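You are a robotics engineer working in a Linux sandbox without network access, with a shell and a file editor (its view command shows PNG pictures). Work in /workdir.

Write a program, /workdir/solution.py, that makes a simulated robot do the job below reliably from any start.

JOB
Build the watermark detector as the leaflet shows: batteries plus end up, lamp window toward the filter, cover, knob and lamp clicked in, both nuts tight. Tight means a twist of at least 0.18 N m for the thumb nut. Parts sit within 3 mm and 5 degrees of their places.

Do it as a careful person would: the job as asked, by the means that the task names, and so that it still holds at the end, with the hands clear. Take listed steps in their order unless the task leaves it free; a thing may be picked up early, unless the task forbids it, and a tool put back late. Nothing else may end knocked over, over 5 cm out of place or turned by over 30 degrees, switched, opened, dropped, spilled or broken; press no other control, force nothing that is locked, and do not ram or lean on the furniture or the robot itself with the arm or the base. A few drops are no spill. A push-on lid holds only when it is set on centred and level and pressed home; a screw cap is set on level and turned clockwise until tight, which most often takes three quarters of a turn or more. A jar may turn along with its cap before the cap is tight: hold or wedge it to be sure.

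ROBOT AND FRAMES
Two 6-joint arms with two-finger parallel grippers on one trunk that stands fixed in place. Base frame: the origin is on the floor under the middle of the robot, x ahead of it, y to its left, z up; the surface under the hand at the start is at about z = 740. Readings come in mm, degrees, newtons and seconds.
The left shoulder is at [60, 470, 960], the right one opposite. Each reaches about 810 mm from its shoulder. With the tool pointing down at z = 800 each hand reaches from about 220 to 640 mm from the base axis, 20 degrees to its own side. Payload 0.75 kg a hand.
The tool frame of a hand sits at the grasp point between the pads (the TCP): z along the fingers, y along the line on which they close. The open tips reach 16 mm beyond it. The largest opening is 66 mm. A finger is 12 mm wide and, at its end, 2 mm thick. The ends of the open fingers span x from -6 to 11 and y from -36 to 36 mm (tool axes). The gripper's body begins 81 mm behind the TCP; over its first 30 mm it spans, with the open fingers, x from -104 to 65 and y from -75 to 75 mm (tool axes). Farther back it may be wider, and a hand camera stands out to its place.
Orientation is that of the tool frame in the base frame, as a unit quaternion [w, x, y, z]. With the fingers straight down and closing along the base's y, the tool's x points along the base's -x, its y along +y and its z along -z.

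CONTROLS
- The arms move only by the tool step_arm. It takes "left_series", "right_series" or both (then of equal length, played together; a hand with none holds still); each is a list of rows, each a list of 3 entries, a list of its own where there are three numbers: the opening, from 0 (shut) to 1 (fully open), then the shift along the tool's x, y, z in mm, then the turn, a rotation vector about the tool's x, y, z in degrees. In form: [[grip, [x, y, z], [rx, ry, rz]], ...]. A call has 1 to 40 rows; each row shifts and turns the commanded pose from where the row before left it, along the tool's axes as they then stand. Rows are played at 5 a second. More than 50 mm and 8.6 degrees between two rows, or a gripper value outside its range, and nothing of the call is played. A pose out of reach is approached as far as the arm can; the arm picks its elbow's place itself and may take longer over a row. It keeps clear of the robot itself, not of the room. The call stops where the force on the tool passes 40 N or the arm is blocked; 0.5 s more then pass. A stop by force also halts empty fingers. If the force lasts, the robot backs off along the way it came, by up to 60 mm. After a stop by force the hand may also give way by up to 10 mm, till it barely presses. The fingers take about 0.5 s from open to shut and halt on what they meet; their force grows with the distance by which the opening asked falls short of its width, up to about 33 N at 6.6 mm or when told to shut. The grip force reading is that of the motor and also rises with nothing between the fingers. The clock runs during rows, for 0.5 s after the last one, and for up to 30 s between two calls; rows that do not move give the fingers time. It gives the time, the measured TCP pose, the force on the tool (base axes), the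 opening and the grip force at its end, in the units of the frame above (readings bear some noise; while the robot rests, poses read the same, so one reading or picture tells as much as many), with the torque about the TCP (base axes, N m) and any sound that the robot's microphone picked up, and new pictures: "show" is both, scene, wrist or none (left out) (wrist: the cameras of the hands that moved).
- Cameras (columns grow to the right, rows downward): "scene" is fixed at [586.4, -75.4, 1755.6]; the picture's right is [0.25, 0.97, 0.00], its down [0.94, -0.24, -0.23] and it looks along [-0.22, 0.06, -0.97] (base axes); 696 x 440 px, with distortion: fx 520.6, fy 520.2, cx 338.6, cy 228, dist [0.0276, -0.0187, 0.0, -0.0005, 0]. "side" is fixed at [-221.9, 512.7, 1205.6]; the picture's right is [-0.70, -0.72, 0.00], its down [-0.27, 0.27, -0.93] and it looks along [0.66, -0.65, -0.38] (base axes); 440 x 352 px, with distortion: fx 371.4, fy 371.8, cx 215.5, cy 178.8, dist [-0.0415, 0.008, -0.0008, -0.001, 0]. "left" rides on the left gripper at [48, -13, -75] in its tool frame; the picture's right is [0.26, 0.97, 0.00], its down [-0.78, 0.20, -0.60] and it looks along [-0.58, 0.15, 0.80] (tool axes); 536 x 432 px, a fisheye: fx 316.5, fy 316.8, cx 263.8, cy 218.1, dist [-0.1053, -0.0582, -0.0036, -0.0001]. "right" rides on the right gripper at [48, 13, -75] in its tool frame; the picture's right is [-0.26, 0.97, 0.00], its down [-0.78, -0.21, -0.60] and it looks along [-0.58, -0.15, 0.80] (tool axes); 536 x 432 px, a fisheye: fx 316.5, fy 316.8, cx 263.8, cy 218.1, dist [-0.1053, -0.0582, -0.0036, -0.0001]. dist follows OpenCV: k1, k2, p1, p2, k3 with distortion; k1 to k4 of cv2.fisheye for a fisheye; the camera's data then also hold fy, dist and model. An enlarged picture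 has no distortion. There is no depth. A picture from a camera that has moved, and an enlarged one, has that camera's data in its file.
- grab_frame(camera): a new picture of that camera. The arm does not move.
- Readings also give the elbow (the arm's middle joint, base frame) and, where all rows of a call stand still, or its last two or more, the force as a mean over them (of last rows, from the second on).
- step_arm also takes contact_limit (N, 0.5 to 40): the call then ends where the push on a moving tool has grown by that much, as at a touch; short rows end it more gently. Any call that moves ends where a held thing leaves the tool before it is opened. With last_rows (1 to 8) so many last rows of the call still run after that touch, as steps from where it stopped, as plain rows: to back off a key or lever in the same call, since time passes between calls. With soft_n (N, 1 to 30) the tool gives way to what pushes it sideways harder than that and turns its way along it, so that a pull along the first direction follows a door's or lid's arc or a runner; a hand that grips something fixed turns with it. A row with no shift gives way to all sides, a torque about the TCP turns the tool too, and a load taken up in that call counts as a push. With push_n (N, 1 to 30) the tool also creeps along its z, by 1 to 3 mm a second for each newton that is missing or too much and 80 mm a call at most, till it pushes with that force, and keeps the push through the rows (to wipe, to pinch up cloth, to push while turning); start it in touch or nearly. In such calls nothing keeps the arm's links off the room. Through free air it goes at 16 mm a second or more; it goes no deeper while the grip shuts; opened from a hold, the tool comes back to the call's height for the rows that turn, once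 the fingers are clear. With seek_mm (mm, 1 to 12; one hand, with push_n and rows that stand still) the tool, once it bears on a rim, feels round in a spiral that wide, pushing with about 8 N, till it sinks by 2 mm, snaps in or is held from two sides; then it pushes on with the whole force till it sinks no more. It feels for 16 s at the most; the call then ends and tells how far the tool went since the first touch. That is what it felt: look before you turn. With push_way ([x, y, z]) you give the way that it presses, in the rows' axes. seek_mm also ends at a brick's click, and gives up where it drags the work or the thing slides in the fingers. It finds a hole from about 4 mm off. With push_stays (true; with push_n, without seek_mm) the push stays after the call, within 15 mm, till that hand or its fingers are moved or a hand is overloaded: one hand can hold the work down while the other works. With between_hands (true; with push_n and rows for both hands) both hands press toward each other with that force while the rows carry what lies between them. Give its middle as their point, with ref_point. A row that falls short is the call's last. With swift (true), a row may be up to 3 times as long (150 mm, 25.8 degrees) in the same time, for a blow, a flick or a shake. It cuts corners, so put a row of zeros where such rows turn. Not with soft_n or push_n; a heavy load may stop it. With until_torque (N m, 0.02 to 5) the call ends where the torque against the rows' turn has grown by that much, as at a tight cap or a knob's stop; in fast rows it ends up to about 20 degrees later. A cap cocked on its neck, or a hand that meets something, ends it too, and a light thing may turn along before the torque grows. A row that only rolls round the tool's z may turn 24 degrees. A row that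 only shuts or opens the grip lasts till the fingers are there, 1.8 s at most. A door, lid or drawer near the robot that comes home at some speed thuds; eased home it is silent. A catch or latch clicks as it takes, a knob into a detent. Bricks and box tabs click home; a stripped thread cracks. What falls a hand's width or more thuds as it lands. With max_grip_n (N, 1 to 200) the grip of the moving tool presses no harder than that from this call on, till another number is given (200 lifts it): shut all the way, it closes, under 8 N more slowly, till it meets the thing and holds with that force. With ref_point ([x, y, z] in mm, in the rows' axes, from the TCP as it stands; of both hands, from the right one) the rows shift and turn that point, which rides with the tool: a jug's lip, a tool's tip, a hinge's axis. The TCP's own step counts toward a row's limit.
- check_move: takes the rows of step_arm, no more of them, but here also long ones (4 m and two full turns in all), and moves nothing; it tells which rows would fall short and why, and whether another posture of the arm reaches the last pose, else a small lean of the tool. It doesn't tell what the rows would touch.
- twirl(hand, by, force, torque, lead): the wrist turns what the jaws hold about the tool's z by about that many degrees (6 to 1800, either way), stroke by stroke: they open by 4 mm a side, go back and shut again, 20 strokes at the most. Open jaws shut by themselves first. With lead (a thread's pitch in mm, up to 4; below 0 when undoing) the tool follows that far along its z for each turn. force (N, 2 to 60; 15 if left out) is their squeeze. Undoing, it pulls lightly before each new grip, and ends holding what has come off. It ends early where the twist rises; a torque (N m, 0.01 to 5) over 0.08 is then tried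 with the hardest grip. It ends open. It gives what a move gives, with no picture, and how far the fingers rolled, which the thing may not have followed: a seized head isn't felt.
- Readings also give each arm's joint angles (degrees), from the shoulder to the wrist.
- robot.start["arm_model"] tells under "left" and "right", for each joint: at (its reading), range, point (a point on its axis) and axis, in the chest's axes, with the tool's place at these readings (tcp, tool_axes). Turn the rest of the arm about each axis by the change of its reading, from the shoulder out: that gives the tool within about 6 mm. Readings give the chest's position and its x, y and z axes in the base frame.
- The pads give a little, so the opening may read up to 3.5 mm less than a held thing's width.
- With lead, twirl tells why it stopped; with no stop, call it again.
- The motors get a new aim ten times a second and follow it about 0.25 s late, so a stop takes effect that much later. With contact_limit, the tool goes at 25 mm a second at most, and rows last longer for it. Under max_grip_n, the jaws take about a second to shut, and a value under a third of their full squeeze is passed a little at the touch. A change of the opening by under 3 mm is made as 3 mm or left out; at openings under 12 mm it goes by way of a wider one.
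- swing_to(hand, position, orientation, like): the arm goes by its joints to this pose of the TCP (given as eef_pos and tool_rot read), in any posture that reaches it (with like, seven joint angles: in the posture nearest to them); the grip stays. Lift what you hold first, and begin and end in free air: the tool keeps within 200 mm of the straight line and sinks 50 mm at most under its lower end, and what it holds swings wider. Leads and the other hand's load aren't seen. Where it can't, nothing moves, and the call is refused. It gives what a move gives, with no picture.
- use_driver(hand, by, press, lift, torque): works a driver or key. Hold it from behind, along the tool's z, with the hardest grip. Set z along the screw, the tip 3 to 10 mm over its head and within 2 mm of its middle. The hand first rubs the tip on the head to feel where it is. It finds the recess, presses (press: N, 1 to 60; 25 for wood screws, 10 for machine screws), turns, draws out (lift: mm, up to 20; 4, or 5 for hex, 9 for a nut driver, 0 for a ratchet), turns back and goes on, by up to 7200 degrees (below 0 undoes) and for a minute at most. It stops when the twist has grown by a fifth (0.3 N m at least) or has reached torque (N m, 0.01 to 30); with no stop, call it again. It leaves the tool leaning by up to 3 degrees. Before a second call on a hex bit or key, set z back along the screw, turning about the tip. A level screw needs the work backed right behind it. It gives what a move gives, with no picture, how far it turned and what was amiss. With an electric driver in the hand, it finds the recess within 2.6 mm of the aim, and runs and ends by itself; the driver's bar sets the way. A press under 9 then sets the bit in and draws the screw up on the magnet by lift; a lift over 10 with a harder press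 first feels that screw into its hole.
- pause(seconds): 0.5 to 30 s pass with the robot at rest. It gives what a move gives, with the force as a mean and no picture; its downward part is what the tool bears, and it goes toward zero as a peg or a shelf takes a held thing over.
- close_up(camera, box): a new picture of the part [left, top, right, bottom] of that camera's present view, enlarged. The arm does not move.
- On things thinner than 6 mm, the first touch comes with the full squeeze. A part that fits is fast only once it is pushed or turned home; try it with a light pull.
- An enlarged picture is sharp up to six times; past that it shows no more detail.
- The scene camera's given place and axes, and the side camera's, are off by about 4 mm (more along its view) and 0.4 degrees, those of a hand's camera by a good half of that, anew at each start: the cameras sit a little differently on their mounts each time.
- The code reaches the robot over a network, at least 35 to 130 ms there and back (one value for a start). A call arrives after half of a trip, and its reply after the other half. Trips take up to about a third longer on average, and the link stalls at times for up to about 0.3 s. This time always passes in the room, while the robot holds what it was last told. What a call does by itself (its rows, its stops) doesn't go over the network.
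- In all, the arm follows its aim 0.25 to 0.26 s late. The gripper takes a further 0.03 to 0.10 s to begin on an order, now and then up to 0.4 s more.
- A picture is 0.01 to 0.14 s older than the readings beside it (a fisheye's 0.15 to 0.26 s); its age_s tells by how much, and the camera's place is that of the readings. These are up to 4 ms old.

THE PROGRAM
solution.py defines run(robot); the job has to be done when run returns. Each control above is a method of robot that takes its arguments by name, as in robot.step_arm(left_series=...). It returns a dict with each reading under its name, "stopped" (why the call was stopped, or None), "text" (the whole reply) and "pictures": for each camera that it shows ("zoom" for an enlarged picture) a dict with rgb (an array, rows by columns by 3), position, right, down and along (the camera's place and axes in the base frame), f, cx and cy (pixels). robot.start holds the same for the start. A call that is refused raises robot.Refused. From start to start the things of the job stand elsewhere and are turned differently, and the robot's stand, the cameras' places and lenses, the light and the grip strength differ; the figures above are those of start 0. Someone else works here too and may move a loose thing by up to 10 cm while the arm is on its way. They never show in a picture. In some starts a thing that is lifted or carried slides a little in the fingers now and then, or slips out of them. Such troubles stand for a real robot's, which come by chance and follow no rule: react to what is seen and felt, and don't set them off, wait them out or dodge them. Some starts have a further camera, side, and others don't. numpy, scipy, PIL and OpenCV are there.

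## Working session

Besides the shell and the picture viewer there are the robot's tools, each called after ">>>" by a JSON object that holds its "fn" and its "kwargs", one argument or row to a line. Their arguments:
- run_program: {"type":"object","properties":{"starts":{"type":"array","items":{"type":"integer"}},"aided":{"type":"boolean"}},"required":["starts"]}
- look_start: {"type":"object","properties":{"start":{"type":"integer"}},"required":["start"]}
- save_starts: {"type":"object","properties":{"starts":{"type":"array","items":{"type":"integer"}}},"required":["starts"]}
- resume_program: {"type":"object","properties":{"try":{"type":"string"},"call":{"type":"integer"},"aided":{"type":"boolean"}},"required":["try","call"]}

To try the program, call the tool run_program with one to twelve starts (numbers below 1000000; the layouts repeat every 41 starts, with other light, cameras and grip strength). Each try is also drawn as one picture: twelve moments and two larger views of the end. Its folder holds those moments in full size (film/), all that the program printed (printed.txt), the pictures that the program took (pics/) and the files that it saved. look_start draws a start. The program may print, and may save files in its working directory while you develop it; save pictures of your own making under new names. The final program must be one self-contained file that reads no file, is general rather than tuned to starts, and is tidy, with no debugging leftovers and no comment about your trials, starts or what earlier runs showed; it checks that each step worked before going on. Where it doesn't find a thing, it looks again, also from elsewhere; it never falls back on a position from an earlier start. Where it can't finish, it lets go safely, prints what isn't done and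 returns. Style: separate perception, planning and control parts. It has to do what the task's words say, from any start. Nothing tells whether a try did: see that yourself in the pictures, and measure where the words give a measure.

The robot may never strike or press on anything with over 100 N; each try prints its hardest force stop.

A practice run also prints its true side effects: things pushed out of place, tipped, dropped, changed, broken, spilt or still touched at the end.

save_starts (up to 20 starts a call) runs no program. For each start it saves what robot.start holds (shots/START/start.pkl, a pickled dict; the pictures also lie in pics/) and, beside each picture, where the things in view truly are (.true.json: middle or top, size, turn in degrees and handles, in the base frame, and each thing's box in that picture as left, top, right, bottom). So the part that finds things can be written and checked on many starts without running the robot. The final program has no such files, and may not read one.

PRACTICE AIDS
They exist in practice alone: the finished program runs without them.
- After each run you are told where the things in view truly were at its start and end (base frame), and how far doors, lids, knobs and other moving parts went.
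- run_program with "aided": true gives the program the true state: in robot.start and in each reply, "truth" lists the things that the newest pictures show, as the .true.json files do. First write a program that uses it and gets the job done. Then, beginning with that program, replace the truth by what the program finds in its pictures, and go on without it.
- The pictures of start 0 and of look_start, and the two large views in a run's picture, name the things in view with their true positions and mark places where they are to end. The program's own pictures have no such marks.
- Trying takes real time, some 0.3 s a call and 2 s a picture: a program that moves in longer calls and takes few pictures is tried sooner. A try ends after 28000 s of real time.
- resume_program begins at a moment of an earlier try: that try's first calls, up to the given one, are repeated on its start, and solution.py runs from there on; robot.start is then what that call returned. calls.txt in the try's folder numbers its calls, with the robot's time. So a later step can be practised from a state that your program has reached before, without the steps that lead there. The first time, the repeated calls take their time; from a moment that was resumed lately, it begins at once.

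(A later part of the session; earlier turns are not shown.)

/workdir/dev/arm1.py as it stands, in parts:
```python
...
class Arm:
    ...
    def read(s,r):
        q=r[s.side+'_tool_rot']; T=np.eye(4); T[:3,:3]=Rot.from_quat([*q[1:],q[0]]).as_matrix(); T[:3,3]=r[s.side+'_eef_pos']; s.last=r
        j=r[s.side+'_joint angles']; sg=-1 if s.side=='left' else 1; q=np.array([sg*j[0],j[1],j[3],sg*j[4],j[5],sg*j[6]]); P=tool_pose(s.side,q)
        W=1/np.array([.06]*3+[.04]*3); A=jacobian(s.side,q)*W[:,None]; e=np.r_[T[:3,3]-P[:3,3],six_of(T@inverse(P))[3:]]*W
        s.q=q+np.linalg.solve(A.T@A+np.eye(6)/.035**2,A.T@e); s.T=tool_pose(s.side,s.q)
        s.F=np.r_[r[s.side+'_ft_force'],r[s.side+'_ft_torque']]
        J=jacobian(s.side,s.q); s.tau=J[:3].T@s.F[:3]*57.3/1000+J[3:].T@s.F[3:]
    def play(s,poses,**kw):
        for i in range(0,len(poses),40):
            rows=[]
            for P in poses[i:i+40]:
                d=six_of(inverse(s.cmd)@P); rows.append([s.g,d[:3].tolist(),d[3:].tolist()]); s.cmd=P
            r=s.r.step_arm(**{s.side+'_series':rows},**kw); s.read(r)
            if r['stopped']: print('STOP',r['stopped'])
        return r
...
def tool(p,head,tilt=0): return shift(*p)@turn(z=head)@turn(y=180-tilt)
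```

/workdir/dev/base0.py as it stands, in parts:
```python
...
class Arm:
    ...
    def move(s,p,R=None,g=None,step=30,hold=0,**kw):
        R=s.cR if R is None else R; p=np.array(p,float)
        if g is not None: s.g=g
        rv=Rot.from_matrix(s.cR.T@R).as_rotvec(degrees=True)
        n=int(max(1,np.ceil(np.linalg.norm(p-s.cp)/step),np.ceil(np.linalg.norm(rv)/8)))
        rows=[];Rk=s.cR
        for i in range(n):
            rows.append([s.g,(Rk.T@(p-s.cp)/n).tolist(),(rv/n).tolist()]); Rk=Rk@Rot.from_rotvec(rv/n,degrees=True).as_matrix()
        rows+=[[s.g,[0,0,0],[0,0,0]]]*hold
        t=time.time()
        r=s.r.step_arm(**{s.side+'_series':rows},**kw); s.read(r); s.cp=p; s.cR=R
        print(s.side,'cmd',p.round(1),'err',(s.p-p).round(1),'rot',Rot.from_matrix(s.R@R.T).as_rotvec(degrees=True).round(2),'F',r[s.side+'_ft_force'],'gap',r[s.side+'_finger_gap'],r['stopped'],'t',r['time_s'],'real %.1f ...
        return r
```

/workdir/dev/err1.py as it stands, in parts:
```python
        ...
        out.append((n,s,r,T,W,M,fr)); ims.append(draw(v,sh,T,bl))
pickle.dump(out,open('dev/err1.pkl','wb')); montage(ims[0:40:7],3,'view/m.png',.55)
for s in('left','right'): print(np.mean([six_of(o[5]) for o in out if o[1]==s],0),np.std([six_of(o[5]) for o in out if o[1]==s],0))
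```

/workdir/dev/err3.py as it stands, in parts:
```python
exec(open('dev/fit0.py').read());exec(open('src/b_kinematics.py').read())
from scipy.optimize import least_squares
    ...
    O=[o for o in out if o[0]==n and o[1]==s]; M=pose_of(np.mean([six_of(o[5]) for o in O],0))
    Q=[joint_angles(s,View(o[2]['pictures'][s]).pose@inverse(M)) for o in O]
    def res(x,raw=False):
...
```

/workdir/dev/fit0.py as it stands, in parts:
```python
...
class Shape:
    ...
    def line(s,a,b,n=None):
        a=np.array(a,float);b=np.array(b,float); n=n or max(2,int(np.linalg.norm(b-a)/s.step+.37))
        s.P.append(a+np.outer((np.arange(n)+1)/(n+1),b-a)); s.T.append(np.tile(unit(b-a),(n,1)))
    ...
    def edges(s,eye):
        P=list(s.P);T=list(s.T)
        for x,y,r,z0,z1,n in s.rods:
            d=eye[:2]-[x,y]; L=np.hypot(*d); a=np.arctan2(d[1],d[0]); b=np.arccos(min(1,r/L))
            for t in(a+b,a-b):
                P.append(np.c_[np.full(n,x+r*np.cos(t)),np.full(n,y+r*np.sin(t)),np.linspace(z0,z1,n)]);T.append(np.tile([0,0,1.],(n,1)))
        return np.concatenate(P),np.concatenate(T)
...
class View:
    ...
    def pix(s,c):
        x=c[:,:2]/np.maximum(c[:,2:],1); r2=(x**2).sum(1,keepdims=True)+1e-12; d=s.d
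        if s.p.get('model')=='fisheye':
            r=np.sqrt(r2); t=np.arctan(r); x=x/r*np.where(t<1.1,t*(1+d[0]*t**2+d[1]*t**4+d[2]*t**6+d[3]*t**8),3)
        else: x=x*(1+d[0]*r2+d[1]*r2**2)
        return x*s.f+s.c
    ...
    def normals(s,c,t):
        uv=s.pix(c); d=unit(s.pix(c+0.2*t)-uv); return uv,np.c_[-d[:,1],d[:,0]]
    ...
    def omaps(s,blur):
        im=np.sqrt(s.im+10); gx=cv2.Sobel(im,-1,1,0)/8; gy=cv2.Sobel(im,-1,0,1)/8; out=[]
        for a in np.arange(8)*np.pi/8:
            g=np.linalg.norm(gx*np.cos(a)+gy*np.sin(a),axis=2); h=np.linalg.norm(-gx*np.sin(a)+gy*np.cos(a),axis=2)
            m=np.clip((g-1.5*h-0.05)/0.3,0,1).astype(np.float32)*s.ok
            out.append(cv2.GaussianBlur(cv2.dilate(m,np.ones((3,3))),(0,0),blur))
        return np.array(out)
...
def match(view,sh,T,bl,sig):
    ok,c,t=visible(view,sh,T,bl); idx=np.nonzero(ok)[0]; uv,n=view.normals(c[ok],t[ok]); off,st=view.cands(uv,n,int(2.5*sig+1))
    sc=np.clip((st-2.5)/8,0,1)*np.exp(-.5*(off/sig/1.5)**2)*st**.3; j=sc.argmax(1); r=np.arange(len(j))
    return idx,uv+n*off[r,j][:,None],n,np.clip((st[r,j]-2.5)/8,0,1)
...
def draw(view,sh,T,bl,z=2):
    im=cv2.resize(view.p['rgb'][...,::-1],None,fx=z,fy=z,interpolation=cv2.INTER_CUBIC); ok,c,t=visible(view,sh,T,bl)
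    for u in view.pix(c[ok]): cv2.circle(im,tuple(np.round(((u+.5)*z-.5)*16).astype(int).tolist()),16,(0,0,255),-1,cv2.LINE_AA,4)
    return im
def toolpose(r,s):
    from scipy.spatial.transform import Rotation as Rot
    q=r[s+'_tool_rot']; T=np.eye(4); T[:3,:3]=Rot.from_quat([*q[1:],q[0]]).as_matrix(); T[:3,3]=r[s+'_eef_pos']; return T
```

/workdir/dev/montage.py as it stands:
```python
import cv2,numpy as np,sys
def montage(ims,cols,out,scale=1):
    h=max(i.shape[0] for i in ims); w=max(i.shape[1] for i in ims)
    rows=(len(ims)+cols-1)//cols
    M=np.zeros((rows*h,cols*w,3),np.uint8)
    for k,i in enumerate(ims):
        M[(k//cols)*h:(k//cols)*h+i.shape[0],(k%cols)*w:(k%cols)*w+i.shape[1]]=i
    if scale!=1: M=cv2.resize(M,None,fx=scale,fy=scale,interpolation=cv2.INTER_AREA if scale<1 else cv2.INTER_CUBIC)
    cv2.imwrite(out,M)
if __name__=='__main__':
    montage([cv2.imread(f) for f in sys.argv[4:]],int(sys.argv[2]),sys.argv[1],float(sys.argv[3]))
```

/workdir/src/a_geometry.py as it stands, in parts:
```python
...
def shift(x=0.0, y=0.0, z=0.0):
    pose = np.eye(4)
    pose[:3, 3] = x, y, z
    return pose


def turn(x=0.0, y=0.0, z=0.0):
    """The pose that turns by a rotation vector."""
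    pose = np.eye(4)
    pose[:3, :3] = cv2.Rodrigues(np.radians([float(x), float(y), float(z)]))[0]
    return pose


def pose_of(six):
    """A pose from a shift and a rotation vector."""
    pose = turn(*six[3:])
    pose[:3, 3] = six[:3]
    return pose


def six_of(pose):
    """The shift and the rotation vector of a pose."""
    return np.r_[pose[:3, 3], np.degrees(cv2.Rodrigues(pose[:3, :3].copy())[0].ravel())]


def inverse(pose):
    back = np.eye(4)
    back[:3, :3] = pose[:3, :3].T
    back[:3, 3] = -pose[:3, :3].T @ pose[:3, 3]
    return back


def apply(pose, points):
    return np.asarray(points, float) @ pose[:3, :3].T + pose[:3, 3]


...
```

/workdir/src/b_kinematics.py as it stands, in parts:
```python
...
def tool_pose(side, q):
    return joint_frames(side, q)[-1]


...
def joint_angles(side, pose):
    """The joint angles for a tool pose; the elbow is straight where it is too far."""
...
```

```bash
cd /workdir; cat runs/009_start0/out.txt | sed "s/'name': 'detector case', //; s/'size': [^]]*\], //"
```

```text
0.01
[[-0.    0.01  0.09  0.1   0.1  -0.    0.01 -0.09 -0.11 -0.11 -0.11  0.01  0.09  0.09]
 [-0.11 -0.09 -0.01 -0.1  -0.1  -0.09 -0.17 -0.17 -0.2  -0.2  -0.2  -0.17 -0.09 -0.09]
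 [-5.29 -5.09 -4.99 -4.9  -4.9  -4.9  -4.9  -4.9  -4.91 -4.91 -4.91 -4.8  -4.71 -4.61]
 [-0.04 -0.05 -0.05 -0.06 -0.06 -0.07 -0.07 -0.07 -0.07 -0.07 -0.07 -0.07 -0.07 -0.07]
 [ 0.75  0.73  0.73  0.72  0.72  0.71  0.71  0.7   0.68  0.68  0.68  0.7   0.7   0.69]
 [-0.28 -0.28 -0.3  -0.29 -0.29 -0.28 -0.27 -0.26 -0.22 -0.22 -0.22 -0.28 -0.3  -0.3 ]
 [ 0.08  0.11  0.11  0.11  0.11  0.16  0.16  0.16  0.16  0.16  0.16  0.16  0.16  0.16]
 [ 0.25  0.24  0.24  0.25  0.25  0.25  0.26  0.27  0.23  0.23  0.23  0.27  0.26  0.26]
 [-0.22 -0.23 -0.23 -0.23 -0.23 -0.24 -0.24 -0.24 -0.24 -0.24 -0.24 -0.24 -0.24 -0.24]]
0.3
[[ 0.08  0.16  0.16  0.16  0.25  0.25  0.16  0.17  0.17  0.17  0.18  0.18  0.17  0.19]
 [-0.   -0.03 -0.03 -0.03 -0.03 -0.03 -0.03 -0.12 -0.12 -0.2  -0.09 -0.09 -0.    0.01]
 [-4.52 -4.39 -4.3  -4.3  -4.01 -4.01 -4.01 -4.11 -4.11 -4.11 -4.1  -4.   -3.91 -3.89]
 [-0.07 -0.08 -0.08 -0.08 -0.08 -0.08 -0.08 -0.08 -0.08 -0.09 -0.09 -0.09 -0.09 -0.08]
 [ 0.69  0.67  0.66  0.66  0.64  0.64  0.63  0.63  0.63  0.63  0.63  0.62  0.62  0.61]
 [-0.31 -0.3  -0.31 -0.31 -0.32 -0.32 -0.31 -0.3  -0.3  -0.29 -0.29 -0.29 -0.31 -0.3 ]
 [ 0.16  0.16  0.16  0.16  0.15  0.15  0.16  0.15  0.15  0.15  0.19  0.19  0.19  0.16]
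 [ 0.26  0.25  0.25  0.25  0.26  0.26  0.27  0.27  0.27  0.27  0.25  0.26  0.25  0.23]
 [-0.24 -0.24 -0.24 -0.24 -0.25 -0.25 -0.24 -0.25 -0.25 -0.25 -0.25 -0.25 -0.25 -0.25]]
0.3x9
[[ 0.19  0.12  0.19  0.28  0.28  0.09 -0.01 -0.1  -0.1  -0.1  -0.17 -0.09 -0.01 -0.  ]
 [ 0.01  0.04  0.01  0.1   0.01  0.   -0.09 -0.08 -0.08  0.    0.13  0.21  0.3   0.21]
 [-3.89 -4.   -3.8  -3.61 -3.51 -3.68 -3.7  -3.8  -3.8  -3.6  -3.41 -3.09 -3.   -3.  ]
 [-0.08 -0.07 -0.08 -0.08 -0.09 -0.07 -0.07 -0.06 -0.06 -0.06 -0.04 -0.06 -0.06 -0.06]
 [ 0.61  0.59  0.6   0.59  0.58  0.57  0.52  0.52  0.52  0.51  0.52  0.51  0.51  0.51]
 [-0.3  -0.25 -0.3  -0.33 -0.32 -0.27 -0.18 -0.17 -0.17 -0.19 -0.23 -0.29 -0.31 -0.3 ]
 [ 0.16  0.16  0.16  0.16  0.16  0.16  0.16  0.17  0.17  0.17  0.17  0.2   0.2   0.2 ]
 [ 0.23  0.19  0.24  0.24  0.25  0.23  0.16  0.16  0.16  0.17  0.21  0.24  0.24  0.24]
 [-0.25 -0.24 -0.25 -0.25 -0.25 -0.24 -0.24 -0.24 -0.24 -0.24 -0.23 -0.24 -0.24 -0.24]]
3
[[ 0.57  0.5   0.3  -0.19  0.02 -0.17 -0.07 -0.28 -0.19 -0.19 -0.19 -0.38 -0.11 -0.17]
 [ 0.79  0.82  0.48  0.1   0.3   0.12  0.31  0.03  0.02  0.11  0.11 -0.18  0.19  0.14]
 [-3.49 -3.6  -4.02 -4.19 -4.1  -4.2  -4.19 -4.19 -4.09 -4.09 -4.   -3.9  -3.81 -3.89]
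 [-0.09 -0.08 -0.06 -0.06 -0.05 -0.06 -0.05 -0.08 -0.08 -0.08 -0.08 -0.08 -0.08 -0.08]
 [ 0.52  0.51  0.51  0.52  0.51  0.5   0.51  0.51  0.5   0.51  0.5   0.52  0.49  0.51]
 [-0.22 -0.18 -0.1  -0.09 -0.08 -0.05 -0.07 -0.07 -0.08 -0.09 -0.09 -0.14 -0.12 -0.14]
 [ 0.24  0.24  0.19  0.22  0.19  0.22  0.19  0.27  0.27  0.27  0.27  0.26  0.27  0.27]
 [-0.09 -0.13 -0.12  0.04 -0.05 -0.01 -0.05  0.05  0.05  0.04  0.05  0.2   0.04  0.09]
 [-0.25 -0.25 -0.19 -0.19 -0.19 -0.19 -0.18 -0.2  -0.21 -0.2  -0.2  -0.2  -0.2  -0.2 ]]
rot
[[-0.08 -0.08  0.09  0.09  0.2   0.2   0.2   0.2   0.2   0.2   0.29  0.31  0.31  0.23]
 [ 0.13  0.13  0.1   0.1   0.08  0.08  0.08  0.08  0.08  0.08  0.07  0.1   0.1   0.02]
 [-3.8  -3.7  -3.4  -3.31 -3.31 -3.21 -3.21 -3.12 -3.12 -3.02 -3.02 -2.92 -2.92 -3.01]
 [-0.09 -0.09 -0.1  -0.1  -0.12 -0.12 -0.12 -0.12 -0.12 -0.12 -0.13 -0.13 -0.13 -0.12]
 [ 0.51  0.5   0.5   0.49  0.5   0.49  0.49  0.48  0.48  0.47  0.48  0.49  0.49  0.49]
 [-0.15 -0.15 -0.21 -0.21 -0.22 -0.22 -0.22 -0.23 -0.23 -0.23 -0.24 -0.28 -0.28 -0.26]
 [ 0.27  0.27  0.26  0.26  0.28  0.28  0.28  0.28  0.28  0.28  0.27  0.27  0.27  0.27]
 [ 0.09  0.09  0.14  0.15  0.14  0.15  0.15  0.15  0.15  0.16  0.15  0.19  0.19  0.2 ]
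 [-0.21 -0.21 -0.21 -0.21 -0.22 -0.22 -0.22 -0.22 -0.22 -0.22 -0.22 -0.22 -0.22 -0.22]]
{'centre': [446.0, -25.0, 792.0], 'yaw': -88.0, 'tilt': 0, 'foot_top_z': [740.0, 844.0]} [ 0.   -0.6  -0.3   0.    0.03  0.03] 65.9 0.0
0.8102836879432624 0.3986528023748986 457 [450.81 -42.97 734.55  -3.3   -1.89 -85.51]
[ 49.57  58.93  31.04  -1.6   93.1  -44.94] [ 49.35  61.09  42.16  -1.63  79.81 -44.78]
{'centre': [446.0, -25.0, 792.0], 'yaw': -88.0, 'tilt': 0, 'foot_top_z': [740.0, 844.0]} [-2.9  -2.8   0.5   0.03  0.02 -0.01] 65.9 0.0
0.8725490196078431 0.45696219357399587 445 [454.5  -36.59 738.43  -4.14  -1.5  -85.91]
{'centre': [446.0, -25.0, 792.0], 'yaw': -88.0, 'tilt': 0, 'foot_top_z': [740.0, 844.0]} [-4.1  -4.4   0.4  -0.06  0.07  0.01] 65.9 0.1
0.7672955974842768 0.47762724329638373 366 [455.52 -33.57 738.49  -3.48  -1.9  -85.92]
[  -4.22  -12.23   56.23 -179.6    -0.2     1.06]
{'centre': [448.0, -25.0, 792.0], 'yaw': -89.0, 'tilt': 0, 'foot_top_z': [740.0, 844.0]} [-4.3  -1.2   9.5  -0.12 -0.34  0.01] 51.9 32.8
0.4742547425474255 0.4744925955900841 175 [457.22 -31.83 739.27  -2.63  -3.16 -87.22]
{'centre': [444.0, -35.0, 800.0], 'yaw': -89.0, 'tilt': 3, 'foot_top_z': [744.0, 855.0]} [ -2.3   -2.7  -12.5    0.15   0.09   0.01] 51.9 32.9
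0.36117936117936117 0.5406695037930496 147 [453.41 -40.77 743.2   -0.81  -3.22 -86.57]
[435.49 -34.44 802.  ]
{'centre': [441.0, -39.0, 821.0], 'yaw': -89.0, 'tilt': 4, 'foot_top_z': [762.0, 880.0]} [  3.     2.9  -14.7    0.18   0.07   0.02] 51.9 32.7
0.3566265060240964 0.4946709702962838 148 [451.31 -44.26 763.17  -3.02  -3.11 -86.15]
[433.79 -36.51 823.61]
STOP stopped in row 3 (right hand): the arm was blocked; the commanded pose is now the measured one
{'centre': [438.0, -50.0, 795.0], 'yaw': -90.0, 'tilt': 3, 'foot_top_z': [740.0, 850.0]} [ -8.4  -10.7   -6.    -0.07  -0.07  -0.19] 52.3 32.9
0.35799522673031026 0.49179327318141625 150 [446.04 -55.94 739.94  -1.36  -1.04 -87.16]
STOP stopped in row 11 (right hand): the force on the tool passed its limit at 40 N (the readings are from after the stop); the commanded pose is now the measured one
{'centre': [439.0, -46.0, 792.0], 'yaw': -90.0, 'tilt': 0, 'foot_top_z': [740.0, 845.0]} [-4.2  -4.3  -6.1   0.32 -0.31  0.08] 52.6 32.8
0.2903225806451613 0.5604974779062983 117 [454.95 -53.6  741.02   2.18  -9.47 -86.83]
{'centre': [438.0, -46.0, 792.0], 'yaw': -90.0, 'tilt': 0, 'foot_top_z': [740.0, 844.0]} [ 0.   -0.6  -2.6   0.08 -0.03  0.04] 65.5 0.1
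0.7656565656565657 0.4693395539295173 379 [448.   -53.46 741.26  -3.5   -1.65 -87.88]
```

```bash
cd /workdir; cat > dev/fing1.py <<'E'
exec(open('dev/fit0.py').read())
from montage import montage
ims=[]
log=pickle.load(open('runs/007_start41/log.pkl','rb'))
for s,r,p in log:
    if 'model' not in p and r[s+'_finger_gap']>60: ims.append(p['rgb'][...,::-1])
# mean over starts of the picture rectified on the inner faces
k=6; xs,zs=np.meshgrid(np.arange(-35,35,1/k),np.arange(25,-65,-1/k))
for s in('right','left'):
  Ms=[]
  for sg in(1,-1):
    acc=[]
    for n in range(40):
        st=pickle.load(open(f'shots/{n}/start.pkl','rb')); v=View(st['pictures'][s]); M=inverse(toolpose(st,s))@v.pose; Ms.append(six_of(M))
        uv=v.pix(apply(inverse(M),np.c_[xs.ravel(),np.full(xs.size,33*sg),zs.ravel()])).reshape(*xs.shape,2).astype(np.float32)
        acc.append(cv2.remap(v.p['rgb'][...,::-1].copy(),uv,None,cv2.INTER_CUBIC))
    im=(255*(np.median(acc,0)/255)**.6).astype(np.uint8)
    for x in range(-30,31,10):
        cv2.putText(im,str(x),((x+35)*k-10,14),0,.4,(0,0,255))
        for z in range(-60,21,10): cv2.drawMarker(im,((x+35)*k,(25-z)*k),(0,0,255),cv2.MARKER_CROSS,7); cv2.putText(im,str(z),(0,(25-z)*k),0,.4,(0,0,255))
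    ims.append(im)
  print(np.mean(Ms,0),np.std(Ms,0))
cv2.imwrite('view/m.png',np.hstack(ims[2:])); montage(ims[:2],2,'view/m2.png',1.3)
E
python3 dev/fing1.py
```

```text
[ 47.74  12.75 -74.75 -25.67 -33.39 100.8 ] [0.79 0.82 0.12 0.08 0.1  0.08]
[ 47.68 -12.64 -74.61 -31.17 -23.95  72.44] [0.45 0.42 0.2  0.06 0.08 0.07]
```

View /workdir/view/m.png

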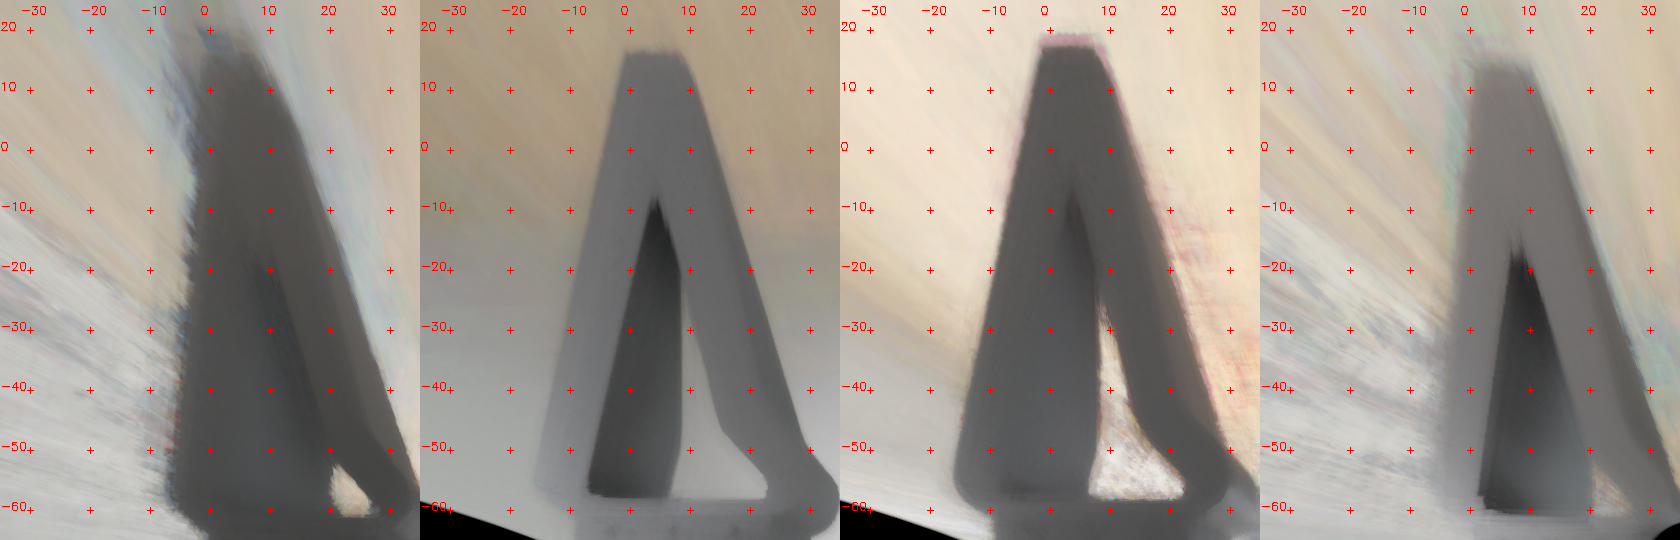

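View /workdir/view/m2.png

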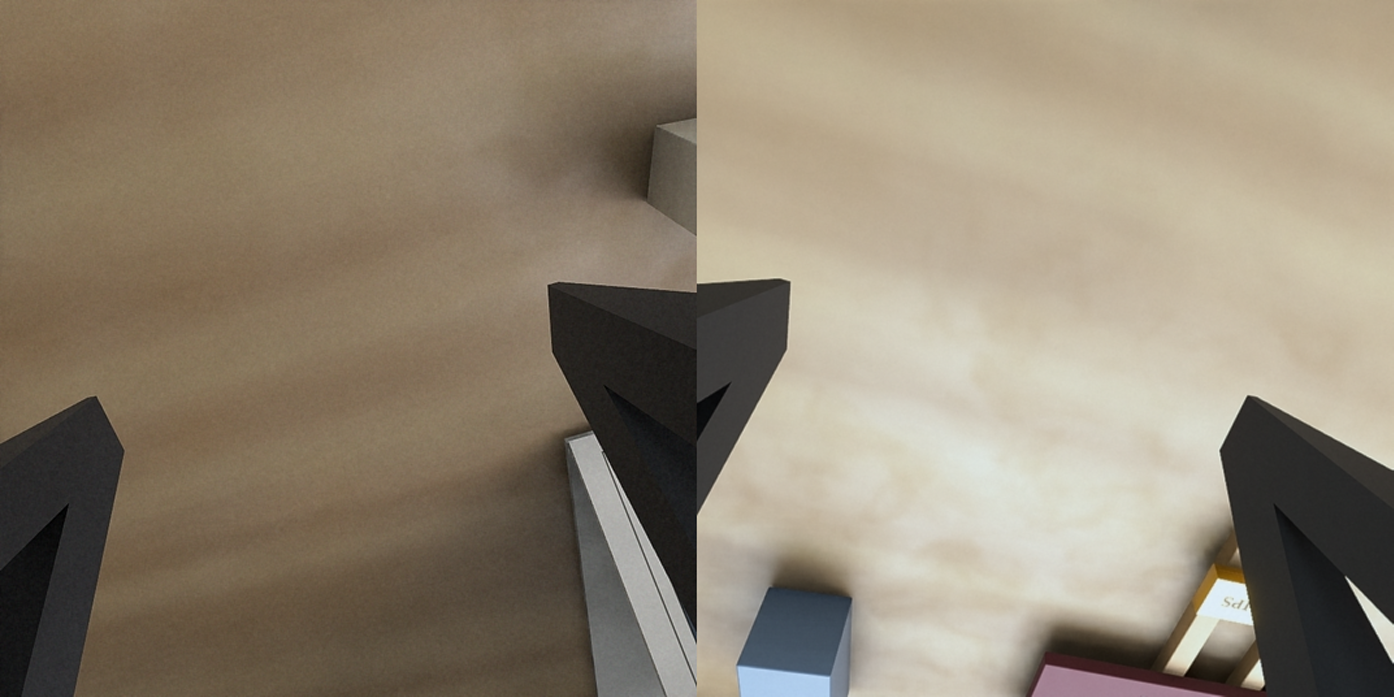

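```bash
cd /workdir; cat > dev/fing2.py <<'E'
exec(open('dev/fit0.py').read())
from montage import montage
out=pickle.load(open('dev/err2.pkl','rb'))
for n,s in sorted({(o[0],o[1]) for o in out}):
    X=[six_of(o[5]) for o in out if o[:2]==[n,s]]; print(n,s,np.mean(X,0),np.std(X,0))
G=dict(xl=-6,xh=6,yt=1,zt=18,xl2=-19,xh2=19,y2=5,to=2,xo=18,yo=30)
def shape(g,gap):
    s=Shape()
    for sg in(1,-1):
        P=lambda x,y,z:(x,sg*(gap/2+y),z)
        s.line(P(g['xl'],g['yt'],g['zt']),P(g['xh'],g['yt'],g['zt']),8)
        s.line(P(g['xl'],g['yt'],g['zt']),P(g['xl2'],g['y2'],-40),25)
        s.line(P(g['xh'],g['yt'],g['zt']),P(g['xh2'],g['y2'],-40),25)
        s.line(P(g['xh'],g['yt']+g['to'],g['zt']),P(g['xo'],g['yo'],-25),20)
    return s
NOM={'right':pose_of([47.7,12.7,-74.7,-25.67,-33.39,100.8]),'left':pose_of([47.7,-12.7,-74.7,-31.17,-23.95,72.44])}
from scipy.optimize import least_squares
log=pickle.load(open('runs/007_start41/log.pkl','rb'))
Z={s:View(p) for s,r,p in log if 'model' not in p and r[s+'_finger_gap']>60}
pts={'right':[(549,284),(552,350),(96,397),(124,450),(603,385),(68,505)],'left':[(1249-697,396),(1220-697,451),(790-697,282),(787-697,348),(1276-697,505),(732-697,381)]}
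def res(x): return np.concatenate([(Z[s].pix(apply(inverse(shift(*x[9+3*i:12+3*i])@NOM[s]),[x[:3],x[3:6],x[:3]*[1,-1,1],x[3:6]*[1,-1,1],x[6:9],x[6:9]*[1,-1,1]]))-np.array(pts[s])/1.3).ravel() for i,s in enumerate(Z)]+[x[9:]/1.5])
o=least_squares(res,[6,34,16,-6,34,16,0,35,-5]+[0]*6); print(o.x,o.fun.std())
ims=[]
for s,r,p in log:
    if 'model' in p and s=='right':
        v=View(p); im=draw(v,shape(G,r[s+'_finger_gap']),inverse(shift(*o.x[9:12])@NOM[s]),[]); ims.append((255*(im/255)**.6).astype(np.uint8)[200:])
montage(ims,2,'view/m.png',.7)
E
python3 dev/fing2.py
```

```text
0 left [ 47.78 -12.87 -74.75 -31.23 -23.95  72.46] [0.24 0.19 0.1  0.06 0.09 0.05]
0 right [ 47.1   12.8  -74.72 -25.7  -33.45 100.78] [0.29 0.52 0.22 0.08 0.07 0.05]
4 left [ 48.2  -12.28 -74.48 -31.14 -24.03  72.33] [0.13 0.46 0.11 0.09 0.04 0.04]
4 right [ 48.26  11.74 -74.66 -25.65 -33.31 100.74] [0.86 0.39 0.35 0.06 0.08 0.05]
11 left [ 47.66 -12.99 -74.43 -31.17 -23.98  72.51] [0.44 0.28 0.1  0.06 0.03 0.04]
11 right [ 46.74  12.77 -74.61 -25.72 -33.42 100.8 ] [0.48 0.78 0.26 0.06 0.07 0.06]
[ 6.7  33.72 19.35 -2.95 33.32 18.76  1.18 34.92  0.02  0.16  0.76 -0.44 -0.16  0.9   0.44] 0.46508324133253803
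```

View /workdir/view/m.png

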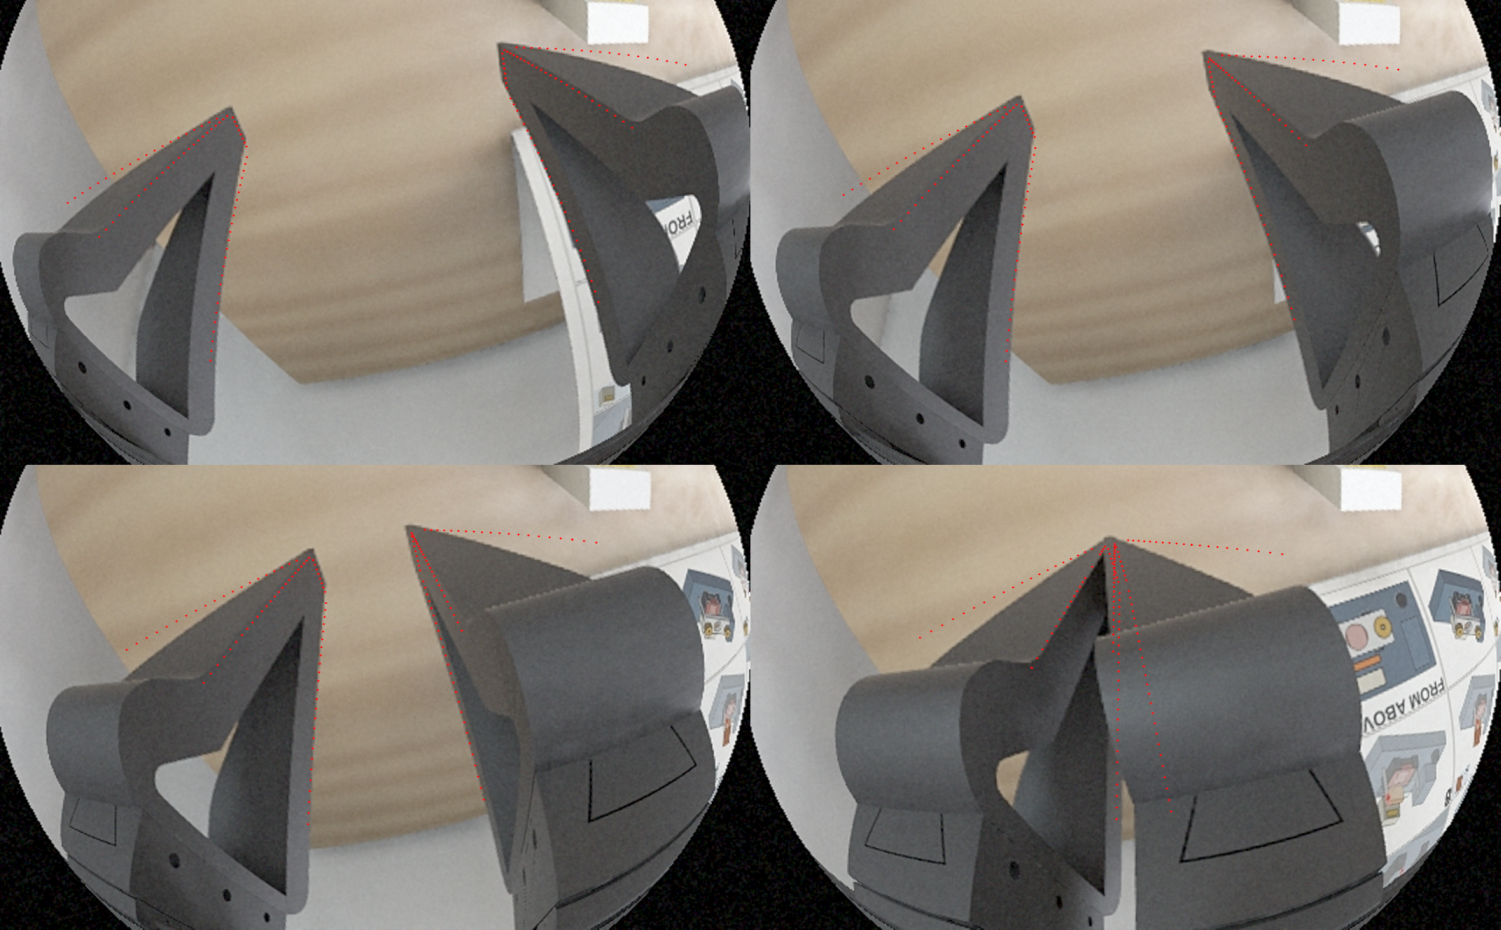

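```bash
cd /workdir; cat > dev/fing3.py <<'E'
exec(open('dev/fit0.py').read())
from montage import montage
G=dict(xl=-2.5,xh=7.5,yt=0,zt=16.5,xl2=-16,xh2=20,y2=4,to=1.5,xo=18,yo=20)
def shape(g,gap):
    s=Shape()
    for sg in(1,-1):
        P=lambda x,y,z:(x,sg*(gap/2+y),z)
        s.line(P(g['xl'],g['yt'],g['zt']),P(g['xh'],g['yt'],g['zt']),10)
        s.line(P(g['xl'],g['yt'],g['zt']),P(g['xl2'],g['y2'],-40),30)
        s.line(P(g['xh'],g['yt'],g['zt']),P(g['xh2'],g['y2'],-40),15)
        s.line(P(g['xh'],g['yt']+g['to'],g['zt']),P(g['xo'],g['yo'],-25),25)
    return s
NOM={'right':pose_of([48,13,-75,-25.67,-33.39,100.8]),'left':pose_of([48,-13,-75,-31.17,-23.95,72.44])}
D=[]
for n in range(40):
    st=pickle.load(open(f'shots/{n}/start.pkl','rb'))
    for s in NOM: D.append([n,s,[(View(st['pictures'][s]),st[s+'_finger_gap'])],np.zeros(6)])
for n in(0,41):
    log=pickle.load(open(f'runs/007_start{n}/log.pkl','rb'))
    for s in NOM: D.append([n,s,[(View(p),r[s+'_finger_gap']) for ss,r,p in log if ss==s and r[s+'_finger_gap']>15],np.zeros(6)])
for d in D:
    v,gap=d[2][0]; M=v.omaps(2.5); P,T=shape(G,gap).edges(None); best=(-1,)
    uv,n=v.normals(apply(inverse(NOM[d[1]]),P),T@NOM[d[1]][:3,:3]); b=np.round(np.arctan2(n[:,1],n[:,0])/np.pi*8).astype(int)%8
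    g=np.array(list(itertools.product(np.arange(-5,5.1,1),repeat=3)))
    q=np.round(v.pix(apply(inverse(NOM[d[1]]),(P[None]-g[:,None]).reshape(-1,3)))).astype(int).reshape(len(g),-1,2)
    d[3][:3]=g[M[b,q[...,1].clip(0,431),q[...,0].clip(0,535)].mean(1).argmax()]
keys=list(G)
for sig in(5,4,3,2,2,1.5,1,1,1,1):
    H=np.eye(len(keys))*.01; g=np.zeros(len(keys)); st=[]
    for d in D:
        A=[];B=[];R=[];W=[]
        for v,gap in d[2]:
            TT=lambda x:inverse(shift(*x[:3])@NOM[d[1]]@turn(*x[3:]))
            sh=shape(G,gap); idx,tg,n,w0=match(v,sh,TT(d[3]),[],sig)
            f=lambda x,s=sh:((v.pix(apply(TT(x),s.edges(None)[0][idx]))-tg)*n).sum(1)
            r=f(d[3]); R.append(r); W.append(w0/(1+(r/sig)**2)**2)
            A.append(np.array([(f(d[3]+e*.01)-r)*100 for e in np.eye(6)]).T); B.append(np.array([(f(d[3],shape({**G,k:G[k]+.01},gap))-r)*100 for k in keys]).T)
        st.append(np.mean(abs(R[0])<1))
        A=np.concatenate(A+[np.eye(6)]);B=np.concatenate(B+[np.zeros((6,len(keys)))]);r=np.concatenate(R+[d[3]]);w=np.concatenate(W+[1/np.array([2,2,2,.2,.2,.2])**2])
        K=np.linalg.solve(A.T@(A*w[:,None]),A.T*w); d[4:]=[K@r,K@B]; B2=B-A@(K@B); H+=B2.T@(B2*w[:,None]); g+=B2.T@(w*r)
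    dg=-np.linalg.solve(H,g); G={k:G[k]+dg[j] for j,k in enumerate(keys)}
    for d in D: d[3]=d[3]-d[4]-d[5]@dg
print({k:round(float(v),2) for k,v in G.items()},np.sort(st)[:6],np.mean(st))
for s in NOM: X=np.array([d[3] for d in D if d[1]==s]); print(X.mean(0),X.std(0),abs(X).max(0),(X[:,:3]@NOM[s][:3,:3]).std(0))
for d in D:
    if d[0] in(0,4,11,41): print(d[0],d[1],d[3])
montage([draw(d[2][0][0],shape(G,66),inverse(shift(*d[3][:3])@NOM[d[1]]@turn(*d[3][3:])),[])[150:700] for d in [D[i] for i in np.argsort(st)[:4]]],2,'view/m.png',.6)
E
python3 dev/fing3.py
```

```text
{'xl': -0.77, 'xh': 9.22, 'yt': 0.01, 'zt': 15.96, 'xl2': -20.6, 'xh2': 20.23, 'y2': 5.39, 'to': 1.65, 'xo': 17.43, 'yo': 19.2} [0.82 0.9  0.91 0.91 0.91 0.93] 0.9617559523809524
[-0.1  -0.29  0.08  0.04  0.06  0.05] [1.55 1.47 2.35 0.11 0.07 0.14] [3.56 3.09 6.41 0.43 0.23 0.33] [1.33 1.16 2.64]
[ 0.1   0.79 -0.09 -0.01  0.07 -0.07] [1.52 1.25 1.81 0.11 0.07 0.12] [3.71 3.55 4.38 0.46 0.22 0.42] [1.11 1.19 2.12]
0 right [ 1.2   2.81 -2.37  0.07  0.08  0.21]
0 left [ 0.21  1.09  0.7  -0.2   0.15 -0.18]
4 right [-2.07 -2.96  3.08 -0.11  0.01 -0.04]
4 left [-2.02  0.53  2.36 -0.1   0.02 -0.03]
11 right [-1.12 -0.78  2.95  0.07  0.12  0.19]
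11 left [ 0.5  -2.82 -1.54 -0.08 -0.01  0.03]
0 right [ 0.93  2.74 -2.85  0.4   0.02  0.14]
0 left [ 0.2   1.24  0.46 -0.06  0.01 -0.25]
41 right [ 0.91  0.61 -2.76  0.43 -0.14 -0.22]
41 left [ 0.83  1.96 -1.93  0.46 -0.16  0.  ]
```

```bash
cd /workdir
cat src/a_geometry.py src/b_kinematics.py dev/arm1.py - > solution.py <<'E'
def run(robot):
    sys.stdout=open('out.txt','w',1)
    L=Arm(robot,'left');R=Arm(robot,'right'); rng=np.random.default_rng(0)
    L.play(L.line(tool([250,400,1050],-20)))
    for A,T in((R,tool([520,-230,820],50)),(L,tool([380,250,820],-40))):
        A.play(A.line(shift(z=80)@T)); A.play(A.line(T)); s=A.side; B=turn(z=-A.q[0])[:3,:3]
        def err(G): return np.r_[B@(A.T[:3,3]-G[:3,3]),B@six_of(A.T@inverse(G))[3:]]
        for name,U,prof in(('plain',np.zeros(6),[(28,0),(28,0),(14,0),(7,0),(3.5,0),(0,0)]),
                           ('run',np.array([.6,0,-1.3,1,.6,1.2]),[(28,1),(28,1),(14,.66),(10,.33),(7,0),(3.5,0),(0,0)]),
                           ('runall',np.array([.6,0,1.3,1,0,1.2]),[(28,1),(28,1),(14,.7),(7,.45),(3.5,.22),(0,0)]),
                           ('runfast',np.array([.7,0,-1.3,1,.6,1.2]),[(28,1),(28,1),(14,.5),(10,0),(5,0),(0,0)])):
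            E=[];D=[]
            for i in range(9):
                G=shift(*rng.uniform(-1.5,1.5,3))@T
                A.play([tool_pose(s,joint_angles(s,shift(z=h)@G)+U*u) for h,u in prof]+[G]); E.append(err(G))
                if name=='run':
                    d=[]
                    for dz in(3,6): G2=shift(z=-dz)@G; A.play([G2]); d.append((err(G2)-E[-1])[:3])
                    D.append(np.concatenate(d))
            print(s,name,'mean',np.mean(E,0),'sd',np.std(E,0))
            if D: print('   then',np.mean(D,0),np.std(D,0))
        A.play(A.line(shift(z=100)@T))
E
```

```text
(no output)
```

>>> {"fn": "run_program", "kwargs": {
  "starts": [0,123],
  "aided": true
}}

```text
start 0: the program ran to its end; ended at 183 s after 115 calls; force stops 0; side effects: none; picture: runs/010_start0/film.png
truly, at the start (base frame, mm): detector case middle [446.0, -25.0, 792.0], turned -88.0 degrees; anvil plate middle [342.0, -177.0, 746.0], turned -68.0 degrees; stamp carrier middle [292.0, -88.0, 745.0], turned 142.0 degrees; acrylic block middle [326.0, -274.0, 754.0], turned 118.0 degrees; pressure bridge middle [440.0, -302.0, 744.0], turned 84.0 degrees; battery middle [272.0, -14.0, 765.0], turned 118.0 degrees; battery middle [534.0, 129.0, 765.0], turned 0.0 degrees; orange filter middle [580.0, 212.0, 775.0], turned -106.0 degrees; thumb nut middle [327.0, -1.0, 747.0], turned 52.0 degrees; thumb nut middle [396.0, 105.0, 747.0], turned -170.0 degrees; battery cover middle [490.0, 244.0, 760.0], turned 95.0 degrees; plug-in lamp middle [583.0, -102.0, 766.0], turned -98.0 degrees; dimmer knob middle [343.0, 161.0, 748.0], turned 134.0 degrees; filter stand middle [580.0, 212.0, 748.0], turned -106.0 degrees; title plate middle [400.0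, 415.0, 754.0], turned -90.0 degrees; cover rack middle [445.0, 415.0, 745.0], turned -90.0 degrees
truly, at the end (base frame, mm): detector case middle [446.0, -25.0, 792.0], turned -88.0 degrees; anvil plate middle [342.0, -177.0, 746.0], turned -68.0 degrees; stamp carrier middle [292.0, -88.0, 745.0], turned 142.0 degrees; acrylic block middle [326.0, -274.0, 754.0], turned 118.0 degrees; pressure bridge middle [440.0, -302.0, 744.0], turned 84.0 degrees; battery middle [272.0, -14.0, 765.0], turned 118.0 degrees; battery middle [534.0, 129.0, 765.0], turned 0.0 degrees; orange filter middle [580.0, 212.0, 775.0], turned -106.0 degrees; thumb nut middle [327.0, -1.0, 747.0], turned 52.0 degrees; thumb nut middle [396.0, 105.0, 747.0], turned -170.0 degrees; battery cover middle [490.0, 244.0, 760.0], turned 95.0 degrees; plug-in lamp middle [583.0, -102.0, 766.0], turned -98.0 degrees; dimmer knob middle [343.0, 161.0, 748.0], turned 134.0 degrees; title plate middle [400.0, 415.0, 754.0], turned -90.0 degrees; cover rack middle [445.0, 415.0, 745.0], turned -90.0 degrees; album cover middle [485.0, 415.0, 753.0], turned -90.0 degrees

start 123: the program ran to its end; ended at 190 s after 115 calls; force stops 0; side effects: none; picture: runs/010_start123/film.png
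truly, at the start (base frame, mm): detector case middle [446.0, -25.0, 792.0], turned -88.0 degrees; anvil plate middle [342.0, -177.0, 746.0], turned -68.0 degrees; stamp carrier middle [292.0, -88.0, 745.0], turned 142.0 degrees; acrylic block middle [326.0, -274.0, 754.0], turned 118.0 degrees; pressure bridge middle [440.0, -302.0, 744.0], turned 84.0 degrees; battery middle [272.0, -14.0, 765.0], turned 118.0 degrees; battery middle [534.0, 129.0, 765.0], turned 0.0 degrees; orange filter middle [580.0, 212.0, 775.0], turned -106.0 degrees; thumb nut middle [327.0, -1.0, 747.0], turned 52.0 degrees; thumb nut middle [396.0, 105.0, 747.0], turned -170.0 degrees; battery cover middle [490.0, 244.0, 760.0], turned 95.0 degrees; plug-in lamp middle [583.0, -102.0, 766.0], turned -98.0 degrees; dimmer knob middle [343.0, 161.0, 748.0], turned 134.0 degrees; title plate middle [400.0, 415.0, 754.0], turned -90.0 degrees; filter stand middle [580.0, 212.0, 748.0], turned -106.0 degrees; cover rack middle [445.0, 415.0, 745.0], turned -90.0 degrees
truly, at the end (base frame, mm): detector case middle [446.0, -25.0, 792.0], turned -88.0 degrees; anvil plate middle [342.0, -177.0, 746.0], turned -68.0 degrees; stamp carrier middle [292.0, -88.0, 745.0], turned 142.0 degrees; acrylic block middle [326.0, -274.0, 754.0], turned 118.0 degrees; pressure bridge middle [440.0, -302.0, 744.0], turned 84.0 degrees; battery middle [272.0, -14.0, 765.0], turned 118.0 degrees; battery middle [534.0, 129.0, 765.0], turned 0.0 degrees; orange filter middle [580.0, 212.0, 775.0], turned -106.0 degrees; thumb nut middle [327.0, -1.0, 747.0], turned 52.0 degrees; thumb nut middle [396.0, 105.0, 747.0], turned -170.0 degrees; battery cover middle [490.0, 244.0, 760.0], turned 95.0 degrees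; plug-in lamp middle [583.0, -102.0, 766.0], turned -98.0 degrees; dimmer knob middle [343.0, 161.0, 748.0], turned 134.0 degrees; title plate middle [400.0, 415.0, 754.0], turned -90.0 degrees; cover rack middle [445.0, 415.0, 745.0], turned -90.0 degrees; album cover middle [485.0, 415.0, 753.0], turned -90.0 degrees
```

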